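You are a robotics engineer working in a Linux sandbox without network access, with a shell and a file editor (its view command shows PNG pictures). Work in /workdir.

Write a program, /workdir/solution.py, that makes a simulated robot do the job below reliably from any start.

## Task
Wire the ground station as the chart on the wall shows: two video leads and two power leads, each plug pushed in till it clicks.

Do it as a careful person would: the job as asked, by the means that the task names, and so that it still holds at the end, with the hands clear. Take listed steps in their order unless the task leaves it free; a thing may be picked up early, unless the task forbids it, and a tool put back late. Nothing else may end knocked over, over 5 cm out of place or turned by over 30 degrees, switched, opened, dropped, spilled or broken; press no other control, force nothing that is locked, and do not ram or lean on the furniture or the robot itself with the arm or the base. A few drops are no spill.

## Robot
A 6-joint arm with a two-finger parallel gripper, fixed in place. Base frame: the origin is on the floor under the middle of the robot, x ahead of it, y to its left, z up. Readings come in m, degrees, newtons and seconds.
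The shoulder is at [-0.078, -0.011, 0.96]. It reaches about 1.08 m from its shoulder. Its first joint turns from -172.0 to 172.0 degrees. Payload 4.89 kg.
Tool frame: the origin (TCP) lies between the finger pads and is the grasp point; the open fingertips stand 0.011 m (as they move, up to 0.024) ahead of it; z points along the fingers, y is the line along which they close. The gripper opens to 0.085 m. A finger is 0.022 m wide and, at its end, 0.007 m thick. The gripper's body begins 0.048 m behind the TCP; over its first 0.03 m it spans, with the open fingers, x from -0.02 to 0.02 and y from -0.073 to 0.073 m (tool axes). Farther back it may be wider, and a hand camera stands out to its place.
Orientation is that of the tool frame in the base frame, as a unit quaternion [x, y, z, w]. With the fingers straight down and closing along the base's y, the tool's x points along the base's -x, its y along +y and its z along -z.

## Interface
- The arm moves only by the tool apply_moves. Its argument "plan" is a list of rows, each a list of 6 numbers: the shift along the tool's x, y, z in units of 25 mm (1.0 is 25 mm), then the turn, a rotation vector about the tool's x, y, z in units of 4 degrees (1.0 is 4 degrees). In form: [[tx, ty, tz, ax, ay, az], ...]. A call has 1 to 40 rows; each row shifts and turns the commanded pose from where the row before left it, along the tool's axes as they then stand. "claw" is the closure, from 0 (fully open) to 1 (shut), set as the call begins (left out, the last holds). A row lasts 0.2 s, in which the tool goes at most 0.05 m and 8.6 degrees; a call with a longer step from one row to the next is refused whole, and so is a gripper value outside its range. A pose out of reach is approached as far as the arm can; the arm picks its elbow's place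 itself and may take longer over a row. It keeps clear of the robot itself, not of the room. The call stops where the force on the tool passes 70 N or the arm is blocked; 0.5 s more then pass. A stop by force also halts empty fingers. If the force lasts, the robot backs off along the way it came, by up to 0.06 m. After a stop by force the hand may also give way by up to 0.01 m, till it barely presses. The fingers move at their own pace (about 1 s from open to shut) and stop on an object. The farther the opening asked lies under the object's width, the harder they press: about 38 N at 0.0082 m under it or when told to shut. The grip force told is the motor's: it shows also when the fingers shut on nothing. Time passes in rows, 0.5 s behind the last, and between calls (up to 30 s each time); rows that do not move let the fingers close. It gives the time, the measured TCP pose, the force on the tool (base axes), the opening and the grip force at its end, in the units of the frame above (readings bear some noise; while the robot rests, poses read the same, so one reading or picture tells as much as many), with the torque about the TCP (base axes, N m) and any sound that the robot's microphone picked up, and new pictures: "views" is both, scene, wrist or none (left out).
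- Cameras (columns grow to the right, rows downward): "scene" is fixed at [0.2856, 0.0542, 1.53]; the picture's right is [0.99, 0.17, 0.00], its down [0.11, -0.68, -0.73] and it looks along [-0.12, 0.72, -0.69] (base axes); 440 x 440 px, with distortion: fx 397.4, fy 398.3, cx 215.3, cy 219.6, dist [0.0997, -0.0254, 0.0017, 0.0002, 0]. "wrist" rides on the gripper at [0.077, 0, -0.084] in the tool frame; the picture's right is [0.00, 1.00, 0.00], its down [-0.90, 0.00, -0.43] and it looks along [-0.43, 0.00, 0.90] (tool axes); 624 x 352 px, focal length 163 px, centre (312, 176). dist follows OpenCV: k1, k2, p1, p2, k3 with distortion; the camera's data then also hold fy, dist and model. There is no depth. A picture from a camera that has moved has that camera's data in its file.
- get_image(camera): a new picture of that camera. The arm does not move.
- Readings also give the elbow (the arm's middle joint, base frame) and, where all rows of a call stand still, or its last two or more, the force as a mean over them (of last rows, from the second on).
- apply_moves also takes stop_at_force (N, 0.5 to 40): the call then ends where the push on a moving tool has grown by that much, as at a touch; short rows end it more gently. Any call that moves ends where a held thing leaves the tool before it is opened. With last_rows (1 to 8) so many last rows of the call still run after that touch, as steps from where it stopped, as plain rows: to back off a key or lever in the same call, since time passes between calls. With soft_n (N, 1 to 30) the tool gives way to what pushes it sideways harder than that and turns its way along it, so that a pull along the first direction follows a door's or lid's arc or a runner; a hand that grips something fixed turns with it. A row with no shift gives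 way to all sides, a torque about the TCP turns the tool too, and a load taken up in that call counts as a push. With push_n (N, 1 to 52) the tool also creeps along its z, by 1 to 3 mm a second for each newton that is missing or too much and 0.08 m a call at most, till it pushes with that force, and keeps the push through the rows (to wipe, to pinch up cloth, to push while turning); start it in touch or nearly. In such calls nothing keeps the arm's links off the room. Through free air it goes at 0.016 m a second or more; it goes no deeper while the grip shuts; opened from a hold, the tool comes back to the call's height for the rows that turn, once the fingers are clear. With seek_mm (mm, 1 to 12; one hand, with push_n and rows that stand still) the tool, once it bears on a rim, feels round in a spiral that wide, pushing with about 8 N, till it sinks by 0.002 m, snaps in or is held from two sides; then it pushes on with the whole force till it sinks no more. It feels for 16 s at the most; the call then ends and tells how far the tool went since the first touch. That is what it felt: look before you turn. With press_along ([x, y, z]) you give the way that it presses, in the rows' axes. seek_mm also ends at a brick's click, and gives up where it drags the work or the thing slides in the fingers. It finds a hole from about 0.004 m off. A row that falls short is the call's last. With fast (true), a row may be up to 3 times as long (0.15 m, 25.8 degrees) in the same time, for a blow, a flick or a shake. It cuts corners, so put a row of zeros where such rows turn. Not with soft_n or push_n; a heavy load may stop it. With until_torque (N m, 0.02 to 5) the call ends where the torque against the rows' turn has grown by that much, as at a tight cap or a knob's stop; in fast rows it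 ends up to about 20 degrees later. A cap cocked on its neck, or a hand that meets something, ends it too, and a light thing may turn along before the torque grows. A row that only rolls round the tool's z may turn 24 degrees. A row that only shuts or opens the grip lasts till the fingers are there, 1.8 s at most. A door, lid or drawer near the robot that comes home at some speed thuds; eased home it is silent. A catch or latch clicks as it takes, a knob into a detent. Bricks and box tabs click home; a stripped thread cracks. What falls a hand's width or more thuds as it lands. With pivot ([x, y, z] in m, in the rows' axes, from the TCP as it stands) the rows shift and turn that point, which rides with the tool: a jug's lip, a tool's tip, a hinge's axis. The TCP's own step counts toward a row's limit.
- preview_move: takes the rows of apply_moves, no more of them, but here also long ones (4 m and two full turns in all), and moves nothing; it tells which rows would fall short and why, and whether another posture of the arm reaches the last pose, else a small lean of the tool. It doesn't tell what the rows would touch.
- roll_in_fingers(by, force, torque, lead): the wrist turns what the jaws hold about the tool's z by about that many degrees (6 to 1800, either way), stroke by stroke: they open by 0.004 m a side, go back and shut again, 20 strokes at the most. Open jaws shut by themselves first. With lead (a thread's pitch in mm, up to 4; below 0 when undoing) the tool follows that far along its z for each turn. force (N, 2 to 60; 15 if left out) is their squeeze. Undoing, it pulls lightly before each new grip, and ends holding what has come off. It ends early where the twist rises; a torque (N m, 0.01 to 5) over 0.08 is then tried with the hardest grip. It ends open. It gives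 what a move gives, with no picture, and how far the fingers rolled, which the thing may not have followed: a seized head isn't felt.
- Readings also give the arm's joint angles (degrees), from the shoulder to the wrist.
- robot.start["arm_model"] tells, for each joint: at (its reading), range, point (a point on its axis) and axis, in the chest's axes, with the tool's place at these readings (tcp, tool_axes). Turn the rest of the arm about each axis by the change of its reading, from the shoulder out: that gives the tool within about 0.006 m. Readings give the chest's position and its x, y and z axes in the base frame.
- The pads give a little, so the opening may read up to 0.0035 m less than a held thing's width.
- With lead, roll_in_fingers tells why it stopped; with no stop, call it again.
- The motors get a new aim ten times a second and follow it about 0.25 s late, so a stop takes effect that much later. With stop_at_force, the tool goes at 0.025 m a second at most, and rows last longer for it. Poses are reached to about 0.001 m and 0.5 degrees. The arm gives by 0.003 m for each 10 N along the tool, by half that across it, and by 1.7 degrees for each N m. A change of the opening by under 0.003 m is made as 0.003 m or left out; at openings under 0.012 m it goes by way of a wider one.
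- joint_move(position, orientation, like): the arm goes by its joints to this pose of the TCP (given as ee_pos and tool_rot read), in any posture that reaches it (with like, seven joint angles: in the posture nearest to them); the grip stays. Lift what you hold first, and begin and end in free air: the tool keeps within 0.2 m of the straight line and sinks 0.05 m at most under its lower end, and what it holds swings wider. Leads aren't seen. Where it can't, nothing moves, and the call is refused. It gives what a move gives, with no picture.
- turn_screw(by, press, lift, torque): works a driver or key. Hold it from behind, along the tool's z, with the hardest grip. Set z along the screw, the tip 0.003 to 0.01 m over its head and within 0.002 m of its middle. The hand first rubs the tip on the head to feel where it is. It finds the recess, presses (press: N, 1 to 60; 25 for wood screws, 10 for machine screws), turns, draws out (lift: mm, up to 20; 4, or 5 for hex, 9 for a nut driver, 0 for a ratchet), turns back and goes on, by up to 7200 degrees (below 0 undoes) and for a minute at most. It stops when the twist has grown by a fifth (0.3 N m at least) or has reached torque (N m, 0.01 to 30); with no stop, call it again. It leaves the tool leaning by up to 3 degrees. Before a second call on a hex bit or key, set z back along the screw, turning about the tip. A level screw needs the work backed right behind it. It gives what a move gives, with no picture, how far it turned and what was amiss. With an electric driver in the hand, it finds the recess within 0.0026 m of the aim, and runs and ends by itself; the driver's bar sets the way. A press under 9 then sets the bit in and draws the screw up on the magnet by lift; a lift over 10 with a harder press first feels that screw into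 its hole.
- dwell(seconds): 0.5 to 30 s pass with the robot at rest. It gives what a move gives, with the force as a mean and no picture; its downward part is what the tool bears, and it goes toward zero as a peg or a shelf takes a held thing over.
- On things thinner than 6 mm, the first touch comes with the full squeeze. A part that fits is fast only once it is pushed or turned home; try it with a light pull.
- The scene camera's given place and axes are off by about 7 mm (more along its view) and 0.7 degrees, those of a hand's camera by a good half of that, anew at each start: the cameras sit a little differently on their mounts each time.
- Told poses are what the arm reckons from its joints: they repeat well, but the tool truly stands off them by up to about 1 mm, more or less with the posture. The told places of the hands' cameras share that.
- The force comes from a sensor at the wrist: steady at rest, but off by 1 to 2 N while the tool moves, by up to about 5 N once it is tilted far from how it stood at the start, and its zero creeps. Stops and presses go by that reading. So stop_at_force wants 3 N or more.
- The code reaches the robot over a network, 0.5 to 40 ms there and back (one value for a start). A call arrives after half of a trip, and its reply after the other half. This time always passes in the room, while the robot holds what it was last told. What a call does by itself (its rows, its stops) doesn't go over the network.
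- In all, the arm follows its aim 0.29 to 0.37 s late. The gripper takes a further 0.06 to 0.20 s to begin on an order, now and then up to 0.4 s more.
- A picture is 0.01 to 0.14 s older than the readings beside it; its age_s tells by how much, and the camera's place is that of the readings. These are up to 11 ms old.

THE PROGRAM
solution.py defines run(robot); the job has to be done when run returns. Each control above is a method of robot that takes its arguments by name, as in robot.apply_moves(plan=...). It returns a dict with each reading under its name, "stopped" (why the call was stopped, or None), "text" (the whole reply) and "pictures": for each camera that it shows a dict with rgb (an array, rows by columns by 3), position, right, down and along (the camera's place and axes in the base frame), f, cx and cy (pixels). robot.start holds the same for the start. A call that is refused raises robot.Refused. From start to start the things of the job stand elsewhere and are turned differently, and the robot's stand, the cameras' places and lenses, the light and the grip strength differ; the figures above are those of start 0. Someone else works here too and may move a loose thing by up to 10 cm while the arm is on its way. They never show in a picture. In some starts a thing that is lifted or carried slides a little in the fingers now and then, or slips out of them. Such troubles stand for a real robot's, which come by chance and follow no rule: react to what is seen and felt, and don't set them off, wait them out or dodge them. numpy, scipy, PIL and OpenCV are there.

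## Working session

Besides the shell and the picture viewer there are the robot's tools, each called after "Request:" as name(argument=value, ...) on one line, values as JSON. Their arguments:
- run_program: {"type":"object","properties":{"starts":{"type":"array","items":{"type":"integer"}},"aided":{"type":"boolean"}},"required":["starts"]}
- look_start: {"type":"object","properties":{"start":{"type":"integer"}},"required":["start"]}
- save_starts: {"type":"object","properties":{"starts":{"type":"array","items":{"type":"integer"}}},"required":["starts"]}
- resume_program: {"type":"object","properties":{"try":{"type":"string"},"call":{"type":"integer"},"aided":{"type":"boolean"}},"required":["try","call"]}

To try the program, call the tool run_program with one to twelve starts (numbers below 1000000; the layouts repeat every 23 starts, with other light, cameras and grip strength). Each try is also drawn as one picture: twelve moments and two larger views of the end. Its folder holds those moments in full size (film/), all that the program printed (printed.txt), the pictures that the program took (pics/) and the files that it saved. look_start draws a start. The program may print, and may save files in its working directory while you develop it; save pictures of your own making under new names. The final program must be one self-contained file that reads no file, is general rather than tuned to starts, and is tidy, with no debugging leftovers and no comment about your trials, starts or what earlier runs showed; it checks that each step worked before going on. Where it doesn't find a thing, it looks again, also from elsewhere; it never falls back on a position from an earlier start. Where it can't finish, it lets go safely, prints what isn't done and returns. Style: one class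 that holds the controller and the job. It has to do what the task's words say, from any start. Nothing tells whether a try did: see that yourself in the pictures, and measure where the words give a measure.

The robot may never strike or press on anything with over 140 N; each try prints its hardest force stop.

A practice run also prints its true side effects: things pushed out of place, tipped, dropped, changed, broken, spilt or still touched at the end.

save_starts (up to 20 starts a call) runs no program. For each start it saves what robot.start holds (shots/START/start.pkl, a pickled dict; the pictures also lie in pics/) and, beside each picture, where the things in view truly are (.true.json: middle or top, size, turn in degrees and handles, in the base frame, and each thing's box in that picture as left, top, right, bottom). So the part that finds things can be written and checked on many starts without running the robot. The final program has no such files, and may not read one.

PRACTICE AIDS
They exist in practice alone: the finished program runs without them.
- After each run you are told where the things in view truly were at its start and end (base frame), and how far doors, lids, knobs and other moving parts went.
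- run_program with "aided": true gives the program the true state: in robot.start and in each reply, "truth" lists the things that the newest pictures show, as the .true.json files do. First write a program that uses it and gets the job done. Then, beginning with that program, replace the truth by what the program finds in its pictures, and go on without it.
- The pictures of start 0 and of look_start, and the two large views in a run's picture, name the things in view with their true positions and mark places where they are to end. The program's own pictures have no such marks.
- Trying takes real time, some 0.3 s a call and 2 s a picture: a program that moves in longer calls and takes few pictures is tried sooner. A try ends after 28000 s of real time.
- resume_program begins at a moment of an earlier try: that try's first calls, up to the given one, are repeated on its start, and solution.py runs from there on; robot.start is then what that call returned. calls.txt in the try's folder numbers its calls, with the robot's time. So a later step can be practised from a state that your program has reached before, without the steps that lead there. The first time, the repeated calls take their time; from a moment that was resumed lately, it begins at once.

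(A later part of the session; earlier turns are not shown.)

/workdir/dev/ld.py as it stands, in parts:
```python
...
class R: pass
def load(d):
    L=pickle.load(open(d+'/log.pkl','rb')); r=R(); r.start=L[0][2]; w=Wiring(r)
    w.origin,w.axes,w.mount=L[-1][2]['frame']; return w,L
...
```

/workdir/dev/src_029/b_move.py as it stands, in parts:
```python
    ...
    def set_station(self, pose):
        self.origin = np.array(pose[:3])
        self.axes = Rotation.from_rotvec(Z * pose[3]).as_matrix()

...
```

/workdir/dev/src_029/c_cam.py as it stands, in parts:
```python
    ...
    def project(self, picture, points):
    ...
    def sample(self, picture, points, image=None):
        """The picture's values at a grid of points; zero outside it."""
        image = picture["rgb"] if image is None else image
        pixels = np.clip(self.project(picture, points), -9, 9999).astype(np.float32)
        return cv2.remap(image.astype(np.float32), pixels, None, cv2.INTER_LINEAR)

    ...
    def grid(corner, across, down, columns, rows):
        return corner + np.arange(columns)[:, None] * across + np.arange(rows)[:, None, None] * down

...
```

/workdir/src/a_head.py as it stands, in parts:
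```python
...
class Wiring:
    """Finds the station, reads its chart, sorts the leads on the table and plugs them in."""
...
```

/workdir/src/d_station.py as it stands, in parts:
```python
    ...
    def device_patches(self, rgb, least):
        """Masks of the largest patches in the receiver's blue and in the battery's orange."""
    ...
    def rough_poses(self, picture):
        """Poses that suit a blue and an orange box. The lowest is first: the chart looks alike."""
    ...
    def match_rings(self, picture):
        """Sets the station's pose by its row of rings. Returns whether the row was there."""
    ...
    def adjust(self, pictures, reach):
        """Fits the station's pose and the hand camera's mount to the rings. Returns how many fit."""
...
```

View /workdir/v/a.png

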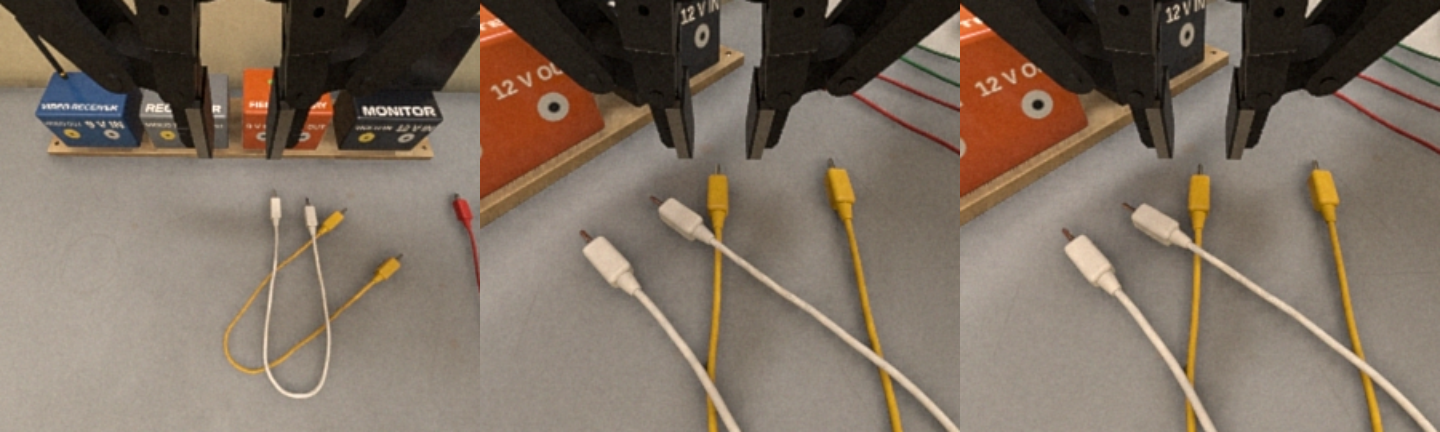

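Request:
run_program(starts=[23021,48575,76659,115001,178873,230003,348477,464651,575006,720206,920008,989015])

```text
start 23021: the program ran to its end; ended at 471 s after 224 calls; force stops 0; side effects: none; picture: runs/032_start23021/film.png
truly, at the start (base frame, m): yellow video lead middle [0.427, 0.378, 0.743]; yellow video plug middle [0.465, 0.491, 0.746], turned -30.0 degrees; yellow video plug middle [0.505, 0.468, 0.746], turned -30.0 degrees; white video lead middle [0.157, 0.603, 0.744]; white video plug middle [0.24, 0.685, 0.746], turned -54.0 degrees; white video plug middle [0.268, 0.648, 0.746], turned -58.0 degrees; red power lead middle [0.293, 0.54, 0.743]; red power plug middle [0.338, 0.648, 0.746], turned -34.0 degrees; red power plug middle [0.376, 0.622, 0.746], turned -34.0 degrees; green power lead middle [0.095, 0.625, 0.744]; green power plug middle [0.139, 0.734, 0.746], turned -32.0 degrees; green power plug middle [0.177, 0.707, 0.746], turned -36.0 degrees; address label middle [0.613, 0.09, 0.815], turned -45.0 degrees; label feeder middle [0.64, 0.117, 0.777], turned -45.0 degrees; wheel box middle [0.53, 0.013, 0.755], turned -40.0 degrees; gyro box middle [0.431, -0.015, 0.753], turned 52.0 degrees
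truly, at the end (base frame, m): yellow video lead middle [0.188, 0.725, 0.763]; yellow video plug middle [0.223, 0.847, 0.786], turned -45.0 degrees; yellow video plug middle [0.312, 0.759, 0.786], turned -45.0 degrees; white video lead middle [0.35, 0.577, 0.762]; white video plug middle [0.349, 0.722, 0.786], turned -45.0 degrees; white video plug middle [0.496, 0.575, 0.786], turned -45.0 degrees; red power lead middle [0.265, 0.675, 0.773]; red power plug middle [0.399, 0.669, 0.786], turned -45.0 degrees; red power plug middle [0.259, 0.809, 0.786], turned -45.0 degrees; green power lead middle [0.406, 0.508, 0.763]; green power plug middle [0.435, 0.632, 0.786], turned -45.0 degrees; green power plug middle [0.531, 0.537, 0.786], turned -45.0 degrees
All eight plugs are in.

start 48575: the program ran to its end; ended at 497 s after 227 calls; force stops 0; side effects: none; picture: runs/032_start48575/film.png
truly, at the start (base frame, m): yellow video lead middle [0.33, 0.427, 0.743]; yellow video plug middle [0.434, 0.485, 0.746], turned -72.0 degrees; yellow video plug middle [0.449, 0.441, 0.746], turned -72.0 degrees; white video lead middle [0.227, 0.549, 0.744]; white video plug middle [0.289, 0.648, 0.746], turned -44.0 degrees; white video plug middle [0.326, 0.619, 0.747], turned -44.0 degrees; red power lead middle [0.294, 0.54, 0.744]; red power plug middle [0.397, 0.596, 0.746], turned -72.0 degrees; red power plug middle [0.411, 0.552, 0.746], turned -72.0 degrees; green power lead middle [0.164, 0.591, 0.744]; green power plug middle [0.168, 0.705, 0.746], turned -7.0 degrees; green power plug middle [0.211, 0.697, 0.746], turned -19.0 degrees
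truly, at the end (base frame, m): yellow video lead middle [0.188, 0.725, 0.764]; yellow video plug middle [0.223, 0.847, 0.786], turned -45.0 degrees; yellow video plug middle [0.312, 0.759, 0.786], turned -45.0 degrees; white video lead middle [0.367, 0.593, 0.765]; white video plug middle [0.349, 0.722, 0.786], turned 135.0 degrees; white video plug middle [0.496, 0.575, 0.786], turned 135.0 degrees; red power lead middle [0.264, 0.672, 0.773]; red power plug middle [0.399, 0.669, 0.786], turned -45.0 degrees; red power plug middle [0.259, 0.809, 0.786], turned -45.0 degrees; green power lead middle [0.407, 0.508, 0.763]; green power plug middle [0.435, 0.632, 0.786], turned -45.0 degrees; green power plug middle [0.531, 0.537, 0.786], turned -45.0 degrees
All eight plugs are in.

start 76659: the program ran to its end; ended at 496 s after 224 calls; force stops 0; side effects: none; picture: runs/032_start76659/film.png
truly, at the start (base frame, m): yellow video lead middle [0.272, 0.506, 0.743]; yellow video plug middle [0.332, 0.609, 0.746], turned -41.0 degrees; yellow video plug middle [0.366, 0.579, 0.746], turned -41.0 degrees; white video lead middle [0.042, 0.734, 0.743]; white video plug middle [0.15, 0.783, 0.746], turned -77.0 degrees; white video plug middle [0.16, 0.738, 0.746], turned -77.0 degrees; red power lead middle [0.114, 0.629, 0.743]; red power plug middle [0.222, 0.675, 0.746], turned -78.0 degrees; red power plug middle [0.231, 0.63, 0.746], turned -78.0 degrees; green power lead middle [-0.048, 0.815, 0.743]; green power plug middle [0.046, 0.883, 0.746], turned -66.0 degrees; green power plug middle [0.065, 0.841, 0.746], turned -66.0 degrees; address label middle [0.507, 0.125, 0.815], turned -45.0 degrees; label feeder middle [0.534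, 0.152, 0.777], turned -45.0 degrees; wheel box middle [0.424, 0.049, 0.755], turned -40.0 degrees
truly, at the end (base frame, m): yellow video lead middle [0.082, 0.76, 0.764]; yellow video plug middle [0.117, 0.882, 0.786], turned -45.0 degrees; yellow video plug middle [0.206, 0.794, 0.786], turned -45.0 degrees; white video lead middle [0.244, 0.612, 0.762]; white video plug middle [0.243, 0.757, 0.786], turned -45.0 degrees; white video plug middle [0.39, 0.61, 0.786], turned -45.0 degrees; red power lead middle [0.159, 0.711, 0.773]; red power plug middle [0.293, 0.704, 0.786], turned -45.0 degrees; red power plug middle [0.153, 0.844, 0.786], turned -45.0 degrees; green power lead middle [0.3, 0.543, 0.763]; green power plug middle [0.329, 0.667, 0.786], turned -45.0 degrees; green power plug middle [0.425, 0.572, 0.786], turned -45.0 degrees
All eight plugs are in.

start 115001: the program ran to its end; ended at 476 s after 224 calls; force stops 0; side effects: none; picture: runs/032_start115001/film.png
truly, at the start (base frame, m): yellow video lead middle [0.246, 0.452, 0.744]; yellow video plug middle [0.358, 0.496, 0.746], turned -80.0 degrees; yellow video plug middle [0.363, 0.45, 0.746], turned -79.0 degrees; white video lead middle [0.146, 0.588, 0.743]; white video plug middle [0.166, 0.705, 0.746], turned -21.0 degrees; white video plug middle [0.209, 0.689, 0.746], turned -21.0 degrees; red power lead middle [0.178, 0.455, 0.743]; red power plug middle [0.19, 0.573, 0.746], turned -17.0 degrees; red power plug middle [0.232, 0.556, 0.747], turned -17.0 degrees; green power lead middle [0.044, 0.646, 0.743]; green power plug middle [0.079, 0.757, 0.746], turned -29.0 degrees; green power plug middle [0.119, 0.735, 0.746], turned -29.0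 degrees
truly, at the end (base frame, m): yellow video lead middle [0.117, 0.726, 0.763]; yellow video plug middle [0.153, 0.847, 0.786], turned -45.0 degrees; yellow video plug middle [0.241, 0.759, 0.786], turned -45.0 degrees; white video lead middle [0.28, 0.577, 0.762]; white video plug middle [0.278, 0.722, 0.786], turned -45.0 degrees; white video plug middle [0.425, 0.575, 0.786], turned -45.0 degrees; red power lead middle [0.194, 0.675, 0.773]; red power plug middle [0.328, 0.669, 0.786], turned -45.0 degrees; red power plug middle [0.188, 0.809, 0.786], turned -45.0 degrees; green power lead middle [0.336, 0.508, 0.763]; green power plug middle [0.365, 0.632, 0.786], turned -45.0 degrees; green power plug middle [0.46, 0.536, 0.786], turned -45.0 degrees
truly, parts that move: brown carton left top flap turns from 90 (shut) to 0 (open) degrees: 0 at the start, 0 to 0 on the way, 0 at the end
All eight plugs are in.

start 178873: the program ran to its end; ended at 25 s after 12 calls; force stops 0; side effects: none; picture: runs/032_start178873/film.png
truly, at the start (base frame, m): yellow video lead middle [0.247, 0.397, 0.743]; yellow video plug middle [0.301, 0.502, 0.746], turned -38.0 degrees; yellow video plug middle [0.337, 0.474, 0.746], turned -38.0 degrees; white video lead middle [0.079, 0.643, 0.743]; white video plug middle [0.149, 0.738, 0.746], turned -47.0 degrees; white video plug middle [0.18, 0.704, 0.746], turned -47.0 degrees; red power lead middle [0.189, 0.591, 0.743]; red power plug middle [0.246, 0.693, 0.746], turned -40.0 degrees; red power plug middle [0.281, 0.663, 0.746], turned -40.0 degrees; green power lead middle [-0.044, 0.711, 0.743]; green power plug middle [0.052, 0.776, 0.746], turned -67.0 degrees; green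 power plug middle [0.07, 0.733, 0.746], turned -67.0 degrees
truly, at the end (base frame, m): yellow video lead middle [0.247, 0.397, 0.743]; yellow video plug middle [0.301, 0.502, 0.746], turned -38.0 degrees; yellow video plug middle [0.337, 0.474, 0.746], turned -38.0 degrees; white video lead middle [0.079, 0.643, 0.743]; white video plug middle [0.149, 0.738, 0.746], turned -47.0 degrees; white video plug middle [0.18, 0.704, 0.746], turned -47.0 degrees; red power lead middle [0.189, 0.591, 0.743]; red power plug middle [0.246, 0.693, 0.746], turned -40.0 degrees; red power plug middle [0.281, 0.663, 0.746], turned -40.0 degrees; green power lead middle [-0.044, 0.711, 0.743]; green power plug middle [0.052, 0.776, 0.746], turned -67.0 degrees; green power plug middle [0.07, 0.733, 0.746], turned -67.0 degrees
Stopped: the chart could not be read
Leads not plugged in: yellow, white, red, green

start 230003: the program ran to its end; ended at 474 s after 224 calls; force stops 0; side effects: none; picture: runs/032_start230003/film.png
truly, at the start (base frame, m): yellow video lead middle [0.229, 0.404, 0.743]; yellow video plug middle [0.289, 0.507, 0.746], turned -42.0 degrees; yellow video plug middle [0.324, 0.476, 0.746], turned -42.0 degrees; white video lead middle [0.136, 0.594, 0.743]; white video plug middle [0.181, 0.703, 0.746], turned -33.0 degrees; white video plug middle [0.219, 0.678, 0.746], turned -33.0 degrees; red power lead middle [0.174, 0.528, 0.743]; red power plug middle [0.24, 0.624, 0.746], turned -46.0 degrees; red power plug middle [0.272, 0.59, 0.746], turned -46.0 degrees; green power lead middle [-0.042, 0.806, 0.743]; green power plug middle [0.052, 0.874, 0.746], turned -66.0 degrees; green power plug middle [0.071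, 0.832, 0.746], turned -66.0 degrees
truly, at the end (base frame, m): yellow video lead middle [0.082, 0.76, 0.763]; yellow video plug middle [0.117, 0.882, 0.786], turned -45.0 degrees; yellow video plug middle [0.206, 0.794, 0.786], turned -45.0 degrees; white video lead middle [0.244, 0.612, 0.762]; white video plug middle [0.243, 0.757, 0.786], turned -45.0 degrees; white video plug middle [0.39, 0.61, 0.786], turned -45.0 degrees; red power lead middle [0.159, 0.711, 0.773]; red power plug middle [0.293, 0.704, 0.786], turned -45.0 degrees; red power plug middle [0.152, 0.844, 0.786], turned -45.0 degrees; green power lead middle [0.3, 0.543, 0.763]; green power plug middle [0.329, 0.667, 0.786], turned -45.0 degrees; green power plug middle [0.425, 0.572, 0.786], turned -45.0 degrees
truly, parts that move: brown carton left top flap turns from 90 (shut) to 0 (open) degrees: 0 at the start, 0 to 0 on the way, 0 at the end
All eight plugs are in.

start 348477: the program ran to its end; ended at 476 s after 224 calls; force stops 0; side effects: none; picture: runs/032_start348477/film.png
truly, at the start (base frame, m): yellow video lead middle [0.197, 0.5, 0.743]; yellow video plug middle [0.296, 0.565, 0.746], turned -68.0 degrees; yellow video plug middle [0.314, 0.522, 0.746], turned -68.0 degrees; white video lead middle [0.11, 0.652, 0.743]; white video plug middle [0.162, 0.759, 0.746], turned -37.0 degrees; white video plug middle [0.198, 0.732, 0.746], turned -37.0 degrees; red power lead middle [0.132, 0.566, 0.743]; red power plug middle [0.205, 0.658, 0.746], turned -50.0 degrees; red power plug middle [0.234, 0.623, 0.746], turned -50.0 degrees; green power lead middle [-0.007, 0.756, 0.743]; green power plug middle [0.091, 0.819, 0.746], turned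 -69.0 degrees; green power plug middle [0.108, 0.776, 0.746], turned -69.0 degrees; address label middle [0.507, 0.125, 0.815], turned -45.0 degrees; label feeder middle [0.534, 0.152, 0.777], turned -45.0 degrees
truly, at the end (base frame, m): yellow video lead middle [0.082, 0.761, 0.763]; yellow video plug middle [0.117, 0.882, 0.786], turned -45.0 degrees; yellow video plug middle [0.206, 0.794, 0.786], turned -45.0 degrees; white video lead middle [0.244, 0.612, 0.762]; white video plug middle [0.243, 0.757, 0.786], turned -45.0 degrees; white video plug middle [0.39, 0.61, 0.786], turned -45.0 degrees; red power lead middle [0.159, 0.71, 0.773]; red power plug middle [0.292, 0.704, 0.786], turned -45.0 degrees; red power plug middle [0.153, 0.844, 0.786], turned -45.0 degrees; green power lead middle [0.3, 0.544, 0.761]; green power plug middle [0.329, 0.667, 0.786], turned -45.0 degrees; green power plug middle [0.424, 0.571, 0.784], turned -45.0 degrees
All eight plugs are in.

start 464651: the program ran to its end; ended at 477 s after 224 calls; force stops 0; side effects: none; picture: runs/032_start464651/film.png
truly, at the start (base frame, m): yellow video lead middle [0.33, 0.492, 0.744]; yellow video plug middle [0.435, 0.552, 0.746], turned -72.0 degrees; yellow video plug middle [0.447, 0.506, 0.746], turned -71.0 degrees; white video lead middle [0.236, 0.638, 0.743]; white video plug middle [0.279, 0.748, 0.746], turned -32.0 degrees; white video plug middle [0.318, 0.724, 0.746], turned -32.0 degrees; red power lead middle [0.367, 0.553, 0.743]; red power plug middle [0.389, 0.668, 0.746], turned -25.0 degrees; red power plug middle [0.431, 0.65, 0.746], turned -22.0 degrees; green power lead middle [0.067, 0.771, 0.743]; green power plug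 middle [0.145, 0.857, 0.746], turned -54.0 degrees; green power plug middle [0.172, 0.819, 0.746], turned -54.0 degrees; address label middle [0.613, 0.161, 0.815], turned -45.0 degrees
truly, at the end (base frame, m): yellow video lead middle [0.188, 0.796, 0.764]; yellow video plug middle [0.223, 0.918, 0.786], turned -45.0 degrees; yellow video plug middle [0.312, 0.829, 0.786], turned -45.0 degrees; white video lead middle [0.35, 0.648, 0.762]; white video plug middle [0.349, 0.793, 0.786], turned -45.0 degrees; white video plug middle [0.496, 0.646, 0.786], turned -45.0 degrees; red power lead middle [0.265, 0.746, 0.771]; red power plug middle [0.398, 0.739, 0.786], turned -45.0 degrees; red power plug middle [0.258, 0.879, 0.785], turned -45.0 degrees; green power lead middle [0.406, 0.579, 0.763]; green power plug middle [0.435, 0.703, 0.786], turned -45.0 degrees; green power plug middle [0.531, 0.607, 0.786], turned -45.0 degrees
All eight plugs are in.

start 575006: the program ran to its end; ended at 489 s after 224 calls; force stops 0; side effects: none; picture: runs/032_start575006/film.png
truly, at the start (base frame, m): yellow video lead middle [0.352, 0.437, 0.743]; yellow video plug middle [0.426, 0.531, 0.746], turned -46.0 degrees; yellow video plug middle [0.454, 0.496, 0.746], turned -55.0 degrees; white video lead middle [0.138, 0.631, 0.743]; white video plug middle [0.237, 0.697, 0.746], turned -67.0 degrees; white video plug middle [0.254, 0.655, 0.746], turned -67.0 degrees; red power lead middle [0.302, 0.503, 0.743]; red power plug middle [0.33, 0.617, 0.746], turned -24.0 degrees; red power plug middle [0.372, 0.596, 0.746], turned -27.0 degrees; green power lead middle [0.045, 0.725, 0.743]; green power plug middle [0.13, 0.805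, 0.746], turned -58.0 degrees; green power plug middle [0.154, 0.767, 0.746], turned -58.0 degrees
truly, at the end (base frame, m): yellow video lead middle [0.152, 0.761, 0.764]; yellow video plug middle [0.188, 0.882, 0.786], turned -45.0 degrees; yellow video plug middle [0.276, 0.794, 0.786], turned -45.0 degrees; white video lead middle [0.314, 0.612, 0.762]; white video plug middle [0.313, 0.757, 0.786], turned -45.0 degrees; white video plug middle [0.46, 0.61, 0.786], turned -45.0 degrees; red power lead middle [0.23, 0.711, 0.773]; red power plug middle [0.363, 0.704, 0.786], turned -45.0 degrees; red power plug middle [0.223, 0.844, 0.786], turned -45.0 degrees; green power lead middle [0.371, 0.543, 0.763]; green power plug middle [0.4, 0.667, 0.786], turned -45.0 degrees; green power plug middle [0.496, 0.572, 0.786], turned -45.0 degrees
truly, parts that move: brown carton left top flap turns from 90 (shut) to 0 (open) degrees: 0 at the start, 0 to 0 on the way, 0 at the end
All eight plugs are in.

start 720206: the program ran to its end; ended at 471 s after 224 calls; force stops 0; side effects: none; picture: runs/032_start720206/film.png
truly, at the start (base frame, m): yellow video lead middle [0.355, 0.404, 0.743]; yellow video plug middle [0.374, 0.521, 0.746], turned -20.0 degrees; yellow video plug middle [0.417, 0.506, 0.746], turned -20.0 degrees; white video lead middle [0.2, 0.593, 0.743]; white video plug middle [0.247, 0.701, 0.746], turned -35.0 degrees; white video plug middle [0.285, 0.675, 0.746], turned -35.0 degrees; red power lead middle [0.308, 0.54, 0.743]; red power plug middle [0.364, 0.642, 0.746], turned -40.0 degrees; red power plug middle [0.399, 0.613, 0.746], turned -40.0 degrees; green power lead middle [0.08, 0.754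, 0.743]; green power plug middle [0.112, 0.865, 0.746], turned -28.0 degrees; green power plug middle [0.153, 0.844, 0.746], turned -28.0 degrees
truly, at the end (base frame, m): yellow video lead middle [0.153, 0.76, 0.764]; yellow video plug middle [0.188, 0.882, 0.786], turned -45.0 degrees; yellow video plug middle [0.276, 0.794, 0.786], turned -45.0 degrees; white video lead middle [0.315, 0.612, 0.762]; white video plug middle [0.313, 0.757, 0.786], turned -45.0 degrees; white video plug middle [0.46, 0.61, 0.786], turned -45.0 degrees; red power lead middle [0.23, 0.711, 0.773]; red power plug middle [0.363, 0.704, 0.786], turned -45.0 degrees; red power plug middle [0.223, 0.844, 0.786], turned -45.0 degrees; green power lead middle [0.371, 0.544, 0.763]; green power plug middle [0.4, 0.667, 0.786], turned -45.0 degrees; green power plug middle [0.496, 0.572, 0.786], turned -45.0 degrees
All eight plugs are in.

start 920008: the program ran to its end; ended at 494 s after 226 calls; force stops 0; side effects: none; picture: runs/032_start920008/film.png
truly, at the start (base frame, m): yellow video lead middle [0.23, 0.346, 0.744]; yellow video plug middle [0.312, 0.432, 0.746], turned -53.0 degrees; yellow video plug middle [0.339, 0.394, 0.746], turned -57.0 degrees; white video lead middle [0.056, 0.623, 0.743]; white video plug middle [0.15, 0.695, 0.746], turned -64.0 degrees; white video plug middle [0.17, 0.654, 0.746], turned -64.0 degrees; red power lead middle [0.199, 0.413, 0.743]; red power plug middle [0.197, 0.53, 0.746], turned -11.0 degrees; red power plug middle [0.242, 0.521, 0.746], turned -11.0 degrees; green power lead middle [-0.018, 0.662, 0.743]; green power plug middle [0.041, 0.762, 0.746], turned -42.0 degrees; green power plug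 middle [0.076, 0.731, 0.746], turned -42.0 degrees
truly, at the end (base frame, m): yellow video lead middle [0.082, 0.691, 0.762]; yellow video plug middle [0.117, 0.812, 0.786], turned -45.0 degrees; yellow video plug middle [0.206, 0.723, 0.786], turned -45.0 degrees; white video lead middle [0.244, 0.542, 0.762]; white video plug middle [0.243, 0.687, 0.786], turned -45.0 degrees; white video plug middle [0.39, 0.54, 0.786], turned -45.0 degrees; red power lead middle [0.159, 0.64, 0.773]; red power plug middle [0.293, 0.633, 0.786], turned -45.0 degrees; red power plug middle [0.152, 0.773, 0.787], turned -45.0 degrees; green power lead middle [0.3, 0.473, 0.763]; green power plug middle [0.329, 0.597, 0.786], turned -45.0 degrees; green power plug middle [0.425, 0.501, 0.786], turned -45.0 degrees
All eight plugs are in.

start 989015: the program ran to its end; ended at 485 s after 230 calls; force stops 0; side effects: none; picture: runs/032_start989015/film.png
truly, at the start (base frame, m): yellow video lead middle [0.175, 0.48, 0.743]; yellow video plug middle [0.278, 0.539, 0.746], turned -64.0 degrees; yellow video plug middle [0.293, 0.497, 0.746], turned -73.0 degrees; white video lead middle [0.058, 0.674, 0.743]; white video plug middle [0.154, 0.743, 0.746], turned -61.0 degrees; white video plug middle [0.174, 0.701, 0.746], turned -65.0 degrees; red power lead middle [0.161, 0.538, 0.744]; red power plug middle [0.231, 0.631, 0.746], turned -49.0 degrees; red power plug middle [0.261, 0.597, 0.746], turned -52.0 degrees; green power lead middle [0.01, 0.701, 0.744]; green power plug middle [0.056, 0.806, 0.746], turned -31.0 degrees; green power plug middle [0.094, 0.783, 0.746], turned -37.0 degrees
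truly, at the end (base frame, m): yellow video lead middle [0.082, 0.761, 0.763]; yellow video plug middle [0.117, 0.882, 0.786], turned -45.0 degrees; yellow video plug middle [0.206, 0.794, 0.786], turned -45.0 degrees; white video lead middle [0.244, 0.612, 0.762]; white video plug middle [0.243, 0.757, 0.786], turned -45.0 degrees; white video plug middle [0.39, 0.61, 0.786], turned -45.0 degrees; red power lead middle [0.159, 0.711, 0.772]; red power plug middle [0.293, 0.704, 0.786], turned -45.0 degrees; red power plug middle [0.152, 0.844, 0.786], turned -45.0 degrees; green power lead middle [0.3, 0.544, 0.763]; green power plug middle [0.329, 0.667, 0.786], turned -45.0 degrees; green power plug middle [0.425, 0.572, 0.786], turned -45.0 degrees
truly, parts that move: brown carton left top flap turns from 90 (shut) to 0 (open) degrees: 0 at the start, 0 to 0 on the way, 0 at the end
All eight plugs are in.
```

```bash
cd /workdir && ls runs/032_start178873/pics; cat runs/032_start178873/pics/013_wrist.json; python3 - <<'E'
import cv2,glob,numpy as np
fs=sorted(glob.glob('runs/032_start178873/pics/*wrist.png'))[-4:]
ims=[cv2.imread(f)[::-1,::-1] for f in fs]
cv2.imwrite('v/a.png',np.vstack([np.hstack(ims[:2]),np.hstack(ims[2:])])); print(fs)
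E
```

```text
000_scene.json
000_scene.png
000_wrist.json
000_wrist.png
001_scene.json
001_scene.png
002_wrist.json
002_wrist.png
003_wrist.json
003_wrist.png
004_wrist.json
004_wrist.png
006_wrist.json
006_wrist.png
007_wrist.json
007_wrist.png
008_wrist.json
008_wrist.png
010_wrist.json
010_wrist.png
011_wrist.json
011_wrist.png
013_wrist.json
013_wrist.png
014_wrist.json
014_wrist.png
{"position": [0.1012, 0.6249, 1.1157], "right": [-0.7052, 0.709, -0.0034], "down": [-0.0735, -0.0685, 0.9949], "along": [0.7051, 0.7019, 0.1005], "f": 162.9, "cx": 312.0, "cy": 176.0, "age_s": 0.049}['runs/032_start178873/pics/010_wrist.png', 'runs/032_start178873/pics/011_wrist.png', 'runs/032_start178873/pics/013_wrist.png', 'runs/032_start178873/pics/014_wrist.png']
```

View /workdir/v/a.png

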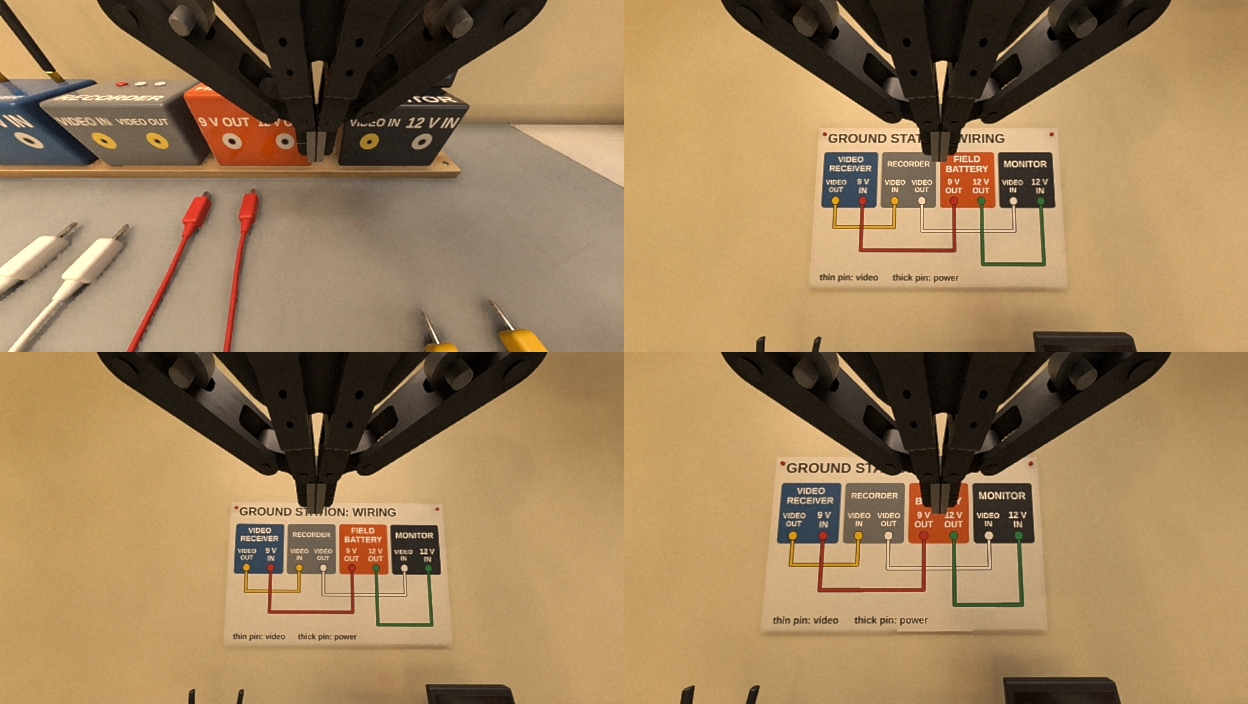

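```bash
cd /workdir && cat > dev/pj.py <<'E'
"""pictures of a run without a log"""
import json,glob,cv2,numpy as np
def pic(f):
    p=json.load(open(f[:-4]+'.json')); p={k:(np.array(v) if isinstance(v,list) else v) for k,v in p.items()}
    p['rgb']=cv2.imread(f)[...,::-1].copy(); return p
def allpics(d,cam='wrist'): return [pic(f) for f in sorted(glob.glob(d+'/pics/*_%s.png'%cam))]
E
cat > dev/t1.py <<'E'
from ld import *
from pj import *
def station(d):
    r=R(); r.start={}; w=Wiring(r); P=allpics(d)
    w.set_station(w.rough_poses(allpics(d,'scene')[-1])[0]); k=1
    while not w.match_rings(P[k]): w.set_station(w.rough_poses(P[k])[0]); k+=1
    ps=[P[k]]
    for p in P[k+1:k+7]: ps.append(p); w.adjust(ps,0.016 if len(ps)<4 else 0.007)
    n=w.adjust(ps,0.003); return w,P,k,n
if __name__=='__main__':
  for d in sys.argv[1:]:
    w,P,k,n=station(d); p=P[k+7]
    rgb=w.sample(p,w.grid(np.array([-0.15,0.14,0.55]),X*0.001,-Z*0.001,750,400))
    r,g,b=np.log(cv2.GaussianBlur(rgb,(0,0),0.7)+6).transpose(2,0,1)
    print(d[5:],k,n,'wall',np.median(rgb,(0,1)).round(),'b-r',np.sort((b-r).ravel())[-4000].round(2),[[int(m.sum()) for m in x] for x in w.device_patches(rgb,3000)])
E
python3 dev/t1.py runs/032_* runs/031_*
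```

```text
032_start115001 1 45 wall [187. 158. 109.] b-r 0.35 [[3432], [6228]]
032_start178873 1 40 wall [203. 166. 111.] b-r 0.32 [[], [7085]]
032_start230003 1 49 wall [184. 166. 123.] b-r 0.5 [[5370], [5576]]
032_start23021 1 45 wall [188. 165. 119.] b-r 0.39 [[3713], [5164]]
032_start348477 1 41 wall [165. 150. 111.] b-r 0.55 [[5747], [5922]]
032_start464651 1 36 wall [220. 191. 139.] b-r 0.45 [[5577], [7621]]
032_start48575 1 42 wall [200. 174. 124.] b-r 0.43 [[4596], [6098]]
032_start575006 1 48 wall [156. 148. 114.] b-r 0.56 [[5619], [4651]]
032_start720206 1 46 wall [197. 178. 139.] b-r 0.49 [[4923], [4888]]
032_start76659 1 42 wall [197. 182. 132.] b-r 0.5 [[5555], [5885]]
032_start920008 1 37 wall [170. 151. 110.] b-r 0.52 [[5941], [6721]]
032_start989015 1 36 wall [213. 183. 136.] b-r 0.49 [[5494], [6989]]
031_start124 1 38 wall [213. 195. 148.] b-r 0.54 [[6227], [5999]]
031_start125 1 35 wall [187. 168. 119.] b-r 0.52 [[6493], [8238]]
031_start126 1 43 wall [152. 142. 109.] b-r 0.59 [[5924], [4742]]
031_start127 1 45 wall [181. 157. 115.] b-r 0.38 [[3668], [5110]]
031_start128 1 45 wall [252. 226. 165.] b-r 0.46 [[5004], [5753]]
031_start129 1 48 wall [198. 183. 131.] b-r 0.44 [[4568], [4423]]
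031_start130 1 43 wall [178. 153. 114.] b-r 0.5 [[5390], [6401]]
031_start131 1 43 wall [242. 215. 153.] b-r 0.45 [[5004], [6071]]
031_start132 1 50 wall [185. 173. 135.] b-r 0.54 [[5496], [4280]]
031_start133 1 37 wall [200. 178. 133.] b-r 0.52 [[5636], [6458]]
031_start134 1 42 wall [178. 163. 123.] b-r 0.56 [[5945], [5555]]
031_start135 1 39 wall [187. 168. 127.] b-r 0.56 [[6155], [6384]]
```

Request:
save_starts(starts=[5001,5002,5003,5004,5005,5006,5007,5008,5009,5010,5011,5012,5013,5014,5015,5016,5017,5018,5019,5020])

```text
shots/5001: start.pkl, pics/000_scene.true.json, pics/000_wrist.true.json
shots/5002: start.pkl, pics/000_scene.true.json, pics/000_wrist.true.json
shots/5003: start.pkl, pics/000_scene.true.json, pics/000_wrist.true.json
shots/5004: start.pkl, pics/000_scene.true.json, pics/000_wrist.true.json
shots/5005: start.pkl, pics/000_scene.true.json, pics/000_wrist.true.json
shots/5006: start.pkl, pics/000_scene.true.json, pics/000_wrist.true.json
shots/5007: start.pkl, pics/000_scene.true.json, pics/000_wrist.true.json
shots/5008: start.pkl, pics/000_scene.true.json, pics/000_wrist.true.json
shots/5009: start.pkl, pics/000_scene.true.json, pics/000_wrist.true.json
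shots/5010: start.pkl, pics/000_scene.true.json, pics/000_wrist.true.json
shots/5011: start.pkl, pics/000_scene.true.json, pics/000_wrist.true.json
shots/5012: start.pkl, pics/000_scene.true.json, pics/000_wrist.true.json
shots/5013: start.pkl, pics/000_scene.true.json, pics/000_wrist.true.json
shots/5014: start.pkl, pics/000_scene.true.json, pics/000_wrist.true.json
shots/5015: start.pkl, pics/000_scene.true.json, pics/000_wrist.true.json
shots/5016: start.pkl, pics/000_scene.true.json, pics/000_wrist.true.json
shots/5017: start.pkl, pics/000_scene.true.json, pics/000_wrist.true.json
shots/5018: start.pkl, pics/000_scene.true.json, pics/000_wrist.true.json
shots/5019: start.pkl, pics/000_scene.true.json, pics/000_wrist.true.json
shots/5020: start.pkl, pics/000_scene.true.json, pics/000_wrist.true.json
```

```bash
cd /workdir && ls shots | wc -l; ls shots/5001 shots/5001/pics; ls runs | sed 's/.*start//' | sort -un | wc -l
```

```text
60
shots/5001:
pics
start.pkl

shots/5001/pics:
000_scene.json
000_scene.png
000_scene.true.json
000_wrist.json
000_wrist.png
000_wrist.true.json
71
```

Request:
save_starts(starts=[5021,5022,5023,5024,5025,5026,5027,5028,5029,5030,5031,5032,5033,5034,5035,5036,5037,5038,5039,5040])

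```text
shots/5021: start.pkl, pics/000_scene.true.json, pics/000_wrist.true.json
shots/5022: start.pkl, pics/000_scene.true.json, pics/000_wrist.true.json
shots/5023: start.pkl, pics/000_scene.true.json, pics/000_wrist.true.json
shots/5024: start.pkl, pics/000_scene.true.json, pics/000_wrist.true.json
shots/5025: start.pkl, pics/000_scene.true.json, pics/000_wrist.true.json
shots/5026: start.pkl, pics/000_scene.true.json, pics/000_wrist.true.json
shots/5027: start.pkl, pics/000_scene.true.json, pics/000_wrist.true.json
shots/5028: start.pkl, pics/000_scene.true.json, pics/000_wrist.true.json
shots/5029: start.pkl, pics/000_scene.true.json, pics/000_wrist.true.json
shots/5030: start.pkl, pics/000_scene.true.json, pics/000_wrist.true.json
shots/5031: start.pkl, pics/000_scene.true.json, pics/000_wrist.true.json
shots/5032: start.pkl, pics/000_scene.true.json, pics/000_wrist.true.json
shots/5033: start.pkl, pics/000_scene.true.json, pics/000_wrist.true.json
shots/5034: start.pkl, pics/000_scene.true.json, pics/000_wrist.true.json
shots/5035: start.pkl, pics/000_scene.true.json, pics/000_wrist.true.json
shots/5036: start.pkl, pics/000_scene.true.json, pics/000_wrist.true.json
shots/5037: start.pkl, pics/000_scene.true.json, pics/000_wrist.true.json
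shots/5038: start.pkl, pics/000_scene.true.json, pics/000_wrist.true.json
shots/5039: start.pkl, pics/000_scene.true.json, pics/000_wrist.true.json
shots/5040: start.pkl, pics/000_scene.true.json, pics/000_wrist.true.json
```

Request:
save_starts(starts=[5041,5042,5043,5044,5045,5046,5047,5048,5049,5050,5051,5052,5053,5054,5055,5056,5057,5058,5059,5060])

```text
shots/5041: start.pkl, pics/000_scene.true.json, pics/000_wrist.true.json
shots/5042: start.pkl, pics/000_scene.true.json, pics/000_wrist.true.json
shots/5043: start.pkl, pics/000_scene.true.json, pics/000_wrist.true.json
shots/5044: start.pkl, pics/000_scene.true.json, pics/000_wrist.true.json
shots/5045: start.pkl, pics/000_scene.true.json, pics/000_wrist.true.json
shots/5046: start.pkl, pics/000_scene.true.json, pics/000_wrist.true.json
shots/5047: start.pkl, pics/000_scene.true.json, pics/000_wrist.true.json
shots/5048: start.pkl, pics/000_scene.true.json, pics/000_wrist.true.json
shots/5049: start.pkl, pics/000_scene.true.json, pics/000_wrist.true.json
shots/5050: start.pkl, pics/000_scene.true.json, pics/000_wrist.true.json
shots/5051: start.pkl, pics/000_scene.true.json, pics/000_wrist.true.json
shots/5052: start.pkl, pics/000_scene.true.json, pics/000_wrist.true.json
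shots/5053: start.pkl, pics/000_scene.true.json, pics/000_wrist.true.json
shots/5054: start.pkl, pics/000_scene.true.json, pics/000_wrist.true.json
shots/5055: start.pkl, pics/000_scene.true.json, pics/000_wrist.true.json
shots/5056: start.pkl, pics/000_scene.true.json, pics/000_wrist.true.json
shots/5057: start.pkl, pics/000_scene.true.json, pics/000_wrist.true.json
shots/5058: start.pkl, pics/000_scene.true.json, pics/000_wrist.true.json
shots/5059: start.pkl, pics/000_scene.true.json, pics/000_wrist.true.json
shots/5060: start.pkl, pics/000_scene.true.json, pics/000_wrist.true.json
```

Request:
save_starts(starts=[5061,5062,5063,5064,5065,5066,5067,5068,5069,5070,5071,5072,5073,5074,5075,5076,5077,5078,5079,5080])

```text
shots/5061: start.pkl, pics/000_scene.true.json, pics/000_wrist.true.json
shots/5062: start.pkl, pics/000_scene.true.json, pics/000_wrist.true.json
shots/5063: start.pkl, pics/000_scene.true.json, pics/000_wrist.true.json
shots/5064: start.pkl, pics/000_scene.true.json, pics/000_wrist.true.json
shots/5065: start.pkl, pics/000_scene.true.json, pics/000_wrist.true.json
shots/5066: start.pkl, pics/000_scene.true.json, pics/000_wrist.true.json
shots/5067: start.pkl, pics/000_scene.true.json, pics/000_wrist.true.json
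shots/5068: start.pkl, pics/000_scene.true.json, pics/000_wrist.true.json
shots/5069: start.pkl, pics/000_scene.true.json, pics/000_wrist.true.json
shots/5070: start.pkl, pics/000_scene.true.json, pics/000_wrist.true.json
shots/5071: start.pkl, pics/000_scene.true.json, pics/000_wrist.true.json
shots/5072: start.pkl, pics/000_scene.true.json, pics/000_wrist.true.json
shots/5073: start.pkl, pics/000_scene.true.json, pics/000_wrist.true.json
shots/5074: start.pkl, pics/000_scene.true.json, pics/000_wrist.true.json
shots/5075: start.pkl, pics/000_scene.true.json, pics/000_wrist.true.json
shots/5076: start.pkl, pics/000_scene.true.json, pics/000_wrist.true.json
shots/5077: start.pkl, pics/000_scene.true.json, pics/000_wrist.true.json
shots/5078: start.pkl, pics/000_scene.true.json, pics/000_wrist.true.json
shots/5079: start.pkl, pics/000_scene.true.json, pics/000_wrist.true.json
shots/5080: start.pkl, pics/000_scene.true.json, pics/000_wrist.true.json
```

```bash
cd /workdir && cat > dev/ds.py <<'E'
"""data set: scene pictures with the station's pose"""
from ld import *
from pj import *
import os
def layouts():
    if os.path.exists('dev/lay.pkl'): return pickle.load(open('dev/lay.pkl','rb'))
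    out={}
    for d in sorted(glob.glob('runs/029_*')+glob.glob('runs/017_*')):
        w,L=load(d); out[int(d.split('start')[1])%23]=np.r_[w.origin,np.arctan2(w.axes[1,0],w.axes[0,0])]
    pickle.dump(out,open('dev/lay.pkl','wb')); return out
def scenes():
    lay=layouts(); fs={}
    for d in glob.glob('shots/*'): fs[int(d[6:])]=d
    for d in sorted(glob.glob('runs/*')):
        if os.path.exists(d+'/pics/000_scene.png') and int(d[5:8]) not in range(18,26): fs.setdefault(int(d.split('start')[1]),d)
    for s,d in sorted(fs.items()): yield s,pic(d+'/pics/000_scene.png'),lay[s%23]
def fresh(pose=None):
    r=R(); r.start={}; w=Wiring(r)
    if pose is not None: w.set_station(pose)
    return w
E
cat > dev/t2.py <<'E'
from ds import *
import itertools
def ref(lg):
    px=lg[::3,::3].reshape(-1,3); br=px[px.sum(1)>np.median(px.sum(1))]
    o=np.argsort(br[:,0]-br[:,2]); return br[o[len(o)//10:len(o)//3]].mean(0)
rows=[]
for s,p,pose in scenes():
    w=fresh(pose); lg=np.log(cv2.GaussianBlur(p['rgb'].astype(np.float32),(0,0),0.7)+6); v=[]
    for box in (w.RECEIVER,w.BATTERY):
        c=w.project(p,np.array(list(itertools.product(*box)))); m=cv2.fillConvexPoly(np.zeros(lg.shape[:2],np.uint8),cv2.convexHull(c.astype(np.int32)),1)>0
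        v.append(lg[m])
    t=np.log(np.median(w.sample(p,w.grid(np.array([0,-0.25,0]),X*.005,Y*.005,90,40)),(0,1))+6); rf=ref(lg)
    b,o=v; q=lambda x:np.percentile(x,50)
    rows.append([s,t[0]-t[2],t[1]-t[2],t[1],rf[0]-rf[2],rf[1]-rf[2],q(b[:,2]-b[:,0]),q(b[:,2]-b[:,1]),q(o[:,0]-o[:,1]),q(o[:,1]-o[:,2]),q(o[:,0])])
A=np.array(rows); print(len(A)); names='table r-b,table g-b,table g,ref r-b,ref g-b,blue b-r,blue b-g,or r-g,or g-b,or r'.split(',')
for i,n in enumerate(names): print(n,np.percentile(A[:,i+1],[0,3,50,97,100]).round(2),A[:,i+1].std().round(3))
print('ref-table',np.percentile(A[:,4]-A[:,1],[0,3,50,97,100]).round(2),np.percentile(A[:,5]-A[:,2],[0,3,50,97,100]).round(2))
for n,x in (('b-r',A[:,6]+A[:,4]),('b-g',A[:,7]+A[:,5]),('r-g',A[:,8]-A[:,4]+A[:,5]),('g-b',A[:,9]-A[:,5])): print('balanced',n,np.percentile(x,[0,3,50,97,100]).round(2),x.std().round(3))
E
python3 dev/t2.py
```

```text
168
table r-b [-0.08  0.01  0.14  0.24  0.26] 0.061
table g-b [-0.03  0.03  0.1   0.16  0.18] 0.036
table g [4.6  4.78 4.98 5.19 5.28] 0.115
ref r-b [-0.09  0.01  0.14  0.23  0.26] 0.061
ref g-b [-0.03  0.03  0.1   0.16  0.18] 0.035
blue b-r [0.03 0.14 0.34 0.49 0.53] 0.093
blue b-g [0.   0.06 0.16 0.23 0.26] 0.047
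or r-g [0.35 0.54 0.65 0.72 0.73] 0.048
or g-b [0.37 0.49 0.64 0.74 0.8 ] 0.064
or r [4.66 4.77 5.   5.26 5.32] 0.118
ref-table [-0.05 -0.02 -0.    0.03  0.04] [-0.03 -0.01  0.    0.02  0.03]
balanced b-r [0.24 0.27 0.48 0.57 0.58] 0.082
balanced b-g [0.13 0.16 0.26 0.3  0.32] 0.04
balanced r-g [0.3  0.53 0.63 0.67 0.68] 0.042
balanced g-b [0.29 0.39 0.54 0.61 0.66] 0.057
```

```bash
cd /workdir && cat > dev/t3.py <<'E'
from ds import *
def make(t):
    def dp(self,rgb,least):
        tones=np.log(cv2.GaussianBlur(rgb.astype(np.float32),(0,0),0.7)+6)
        px=tones[::3,::3].reshape(-1,3); br=px[px.sum(1)>np.median(px.sum(1))]
        grey=br[np.argsort(br[:,0]-br[:,2])[len(br)//10:len(br)//3]].mean(0)
        r,g,b=(tones-grey).transpose(2,0,1); found=[]
        for mask in ((b-r>t[0])&(b-g>t[1]),(r-g>t[2])&(g-b>t[3])&(r>t[4])):
            mask=cv2.morphologyEx(mask.astype(np.uint8),cv2.MORPH_CLOSE,np.ones((7,7)))
            _,labels,stats,_=cv2.connectedComponentsWithStats(mask)
            found.append([labels==k for k in np.argsort(-stats[1:,4])[:t[5]]+1 if stats[k,4]>least])
        return found
    return dp
def cast(p,rb,g,br):
    return {**p,'rgb':np.clip(p['rgb']*np.exp([rb/2+br,g+br,-rb/2+br]),0,255).astype(np.uint8)}
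if __name__=='__main__':
  S=list(scenes()); old=Wiring.device_patches
  for t in [None,(0.5,0.2,0.6,0.35,-0.7,3),(0.4,0.2,0.58,0.33,-0.7,3),(0.4,0.15,0.55,0.33,-0.7,4),(0.33,0.15,0.55,0.33,-0.6,4),(0.45,0.2,0.58,0.33,-0.7,4)]:
    Wiring.device_patches=old if t is None else make(t); res=[]
    for c in ((0,0,0),(0.2,0.04,0.25),(-0.2,-0.04,-0.3)):
        E=[]; bad=[]
        for s,p,pose in S:
            ps=fresh().rough_poses(cast(p,*c))
            e=(np.linalg.norm(ps[0][:3]-pose[:3]),abs(np.degrees(ps[0][3]-pose[3]))) if ps else (9,99)
            E.append(e)
            if e[0]>0.1 or e[1]>12: bad.append((s%23,s,round(e[0],2)))
        E=np.array(E); res.append('%s n%d %s'%(np.percentile(E[:,0],[50,95]).round(3),len(bad),str([(a,b,float(c)) for a,b,c in bad[:4]]).replace(' ','') if c[0]==0 else ''))
    print(t,*res,sep=' | ',flush=True)
E
time python3 dev/t3.py
```

```text
None | [0.024 0.058] n3 [(5,5,0.1),(0,115,0.12),(9,124,0.13)] | [0.042 9.   ] n28  | [0.045 0.314] n25 
(0.5, 0.2, 0.6, 0.35, -0.7, 3) | [0.023 0.06 ] n2 [(5,5,0.14),(9,124,0.14)] | [0.026 0.063] n2  | [0.023 0.054] n2 
(0.4, 0.2, 0.58, 0.33, -0.7, 3) | [0.027 0.075] n6 [(5,5,0.14),(0,115,0.13),(9,124,0.15),(3,5040,0.11)] | [0.026 0.077] n7  | [0.026 0.065] n3 
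(0.4, 0.15, 0.55, 0.33, -0.7, 4) | [0.027 0.095] n9 [(5,5,0.14),(0,115,0.14),(9,124,0.14),(17,5008,2.19)] | [0.028 0.103] n9  | [0.026 0.081] n6 
(0.33, 0.15, 0.55, 0.33, -0.6, 4) | [0.034 0.095] n7 [(5,5,0.15),(0,115,0.14),(9,124,0.14),(17,5008,2.17)] | [0.035 0.095] n8  | [0.033 0.091] n7 
(0.45, 0.2, 0.58, 0.33, -0.7, 4) | [0.025 0.065] n3 [(5,5,0.14),(0,115,0.13),(9,124,0.15)] | [0.025 0.072] n5  | [0.023 0.059] n2 
real	1m29.725s
user	1m23.346s
sys	0m10.308s
```

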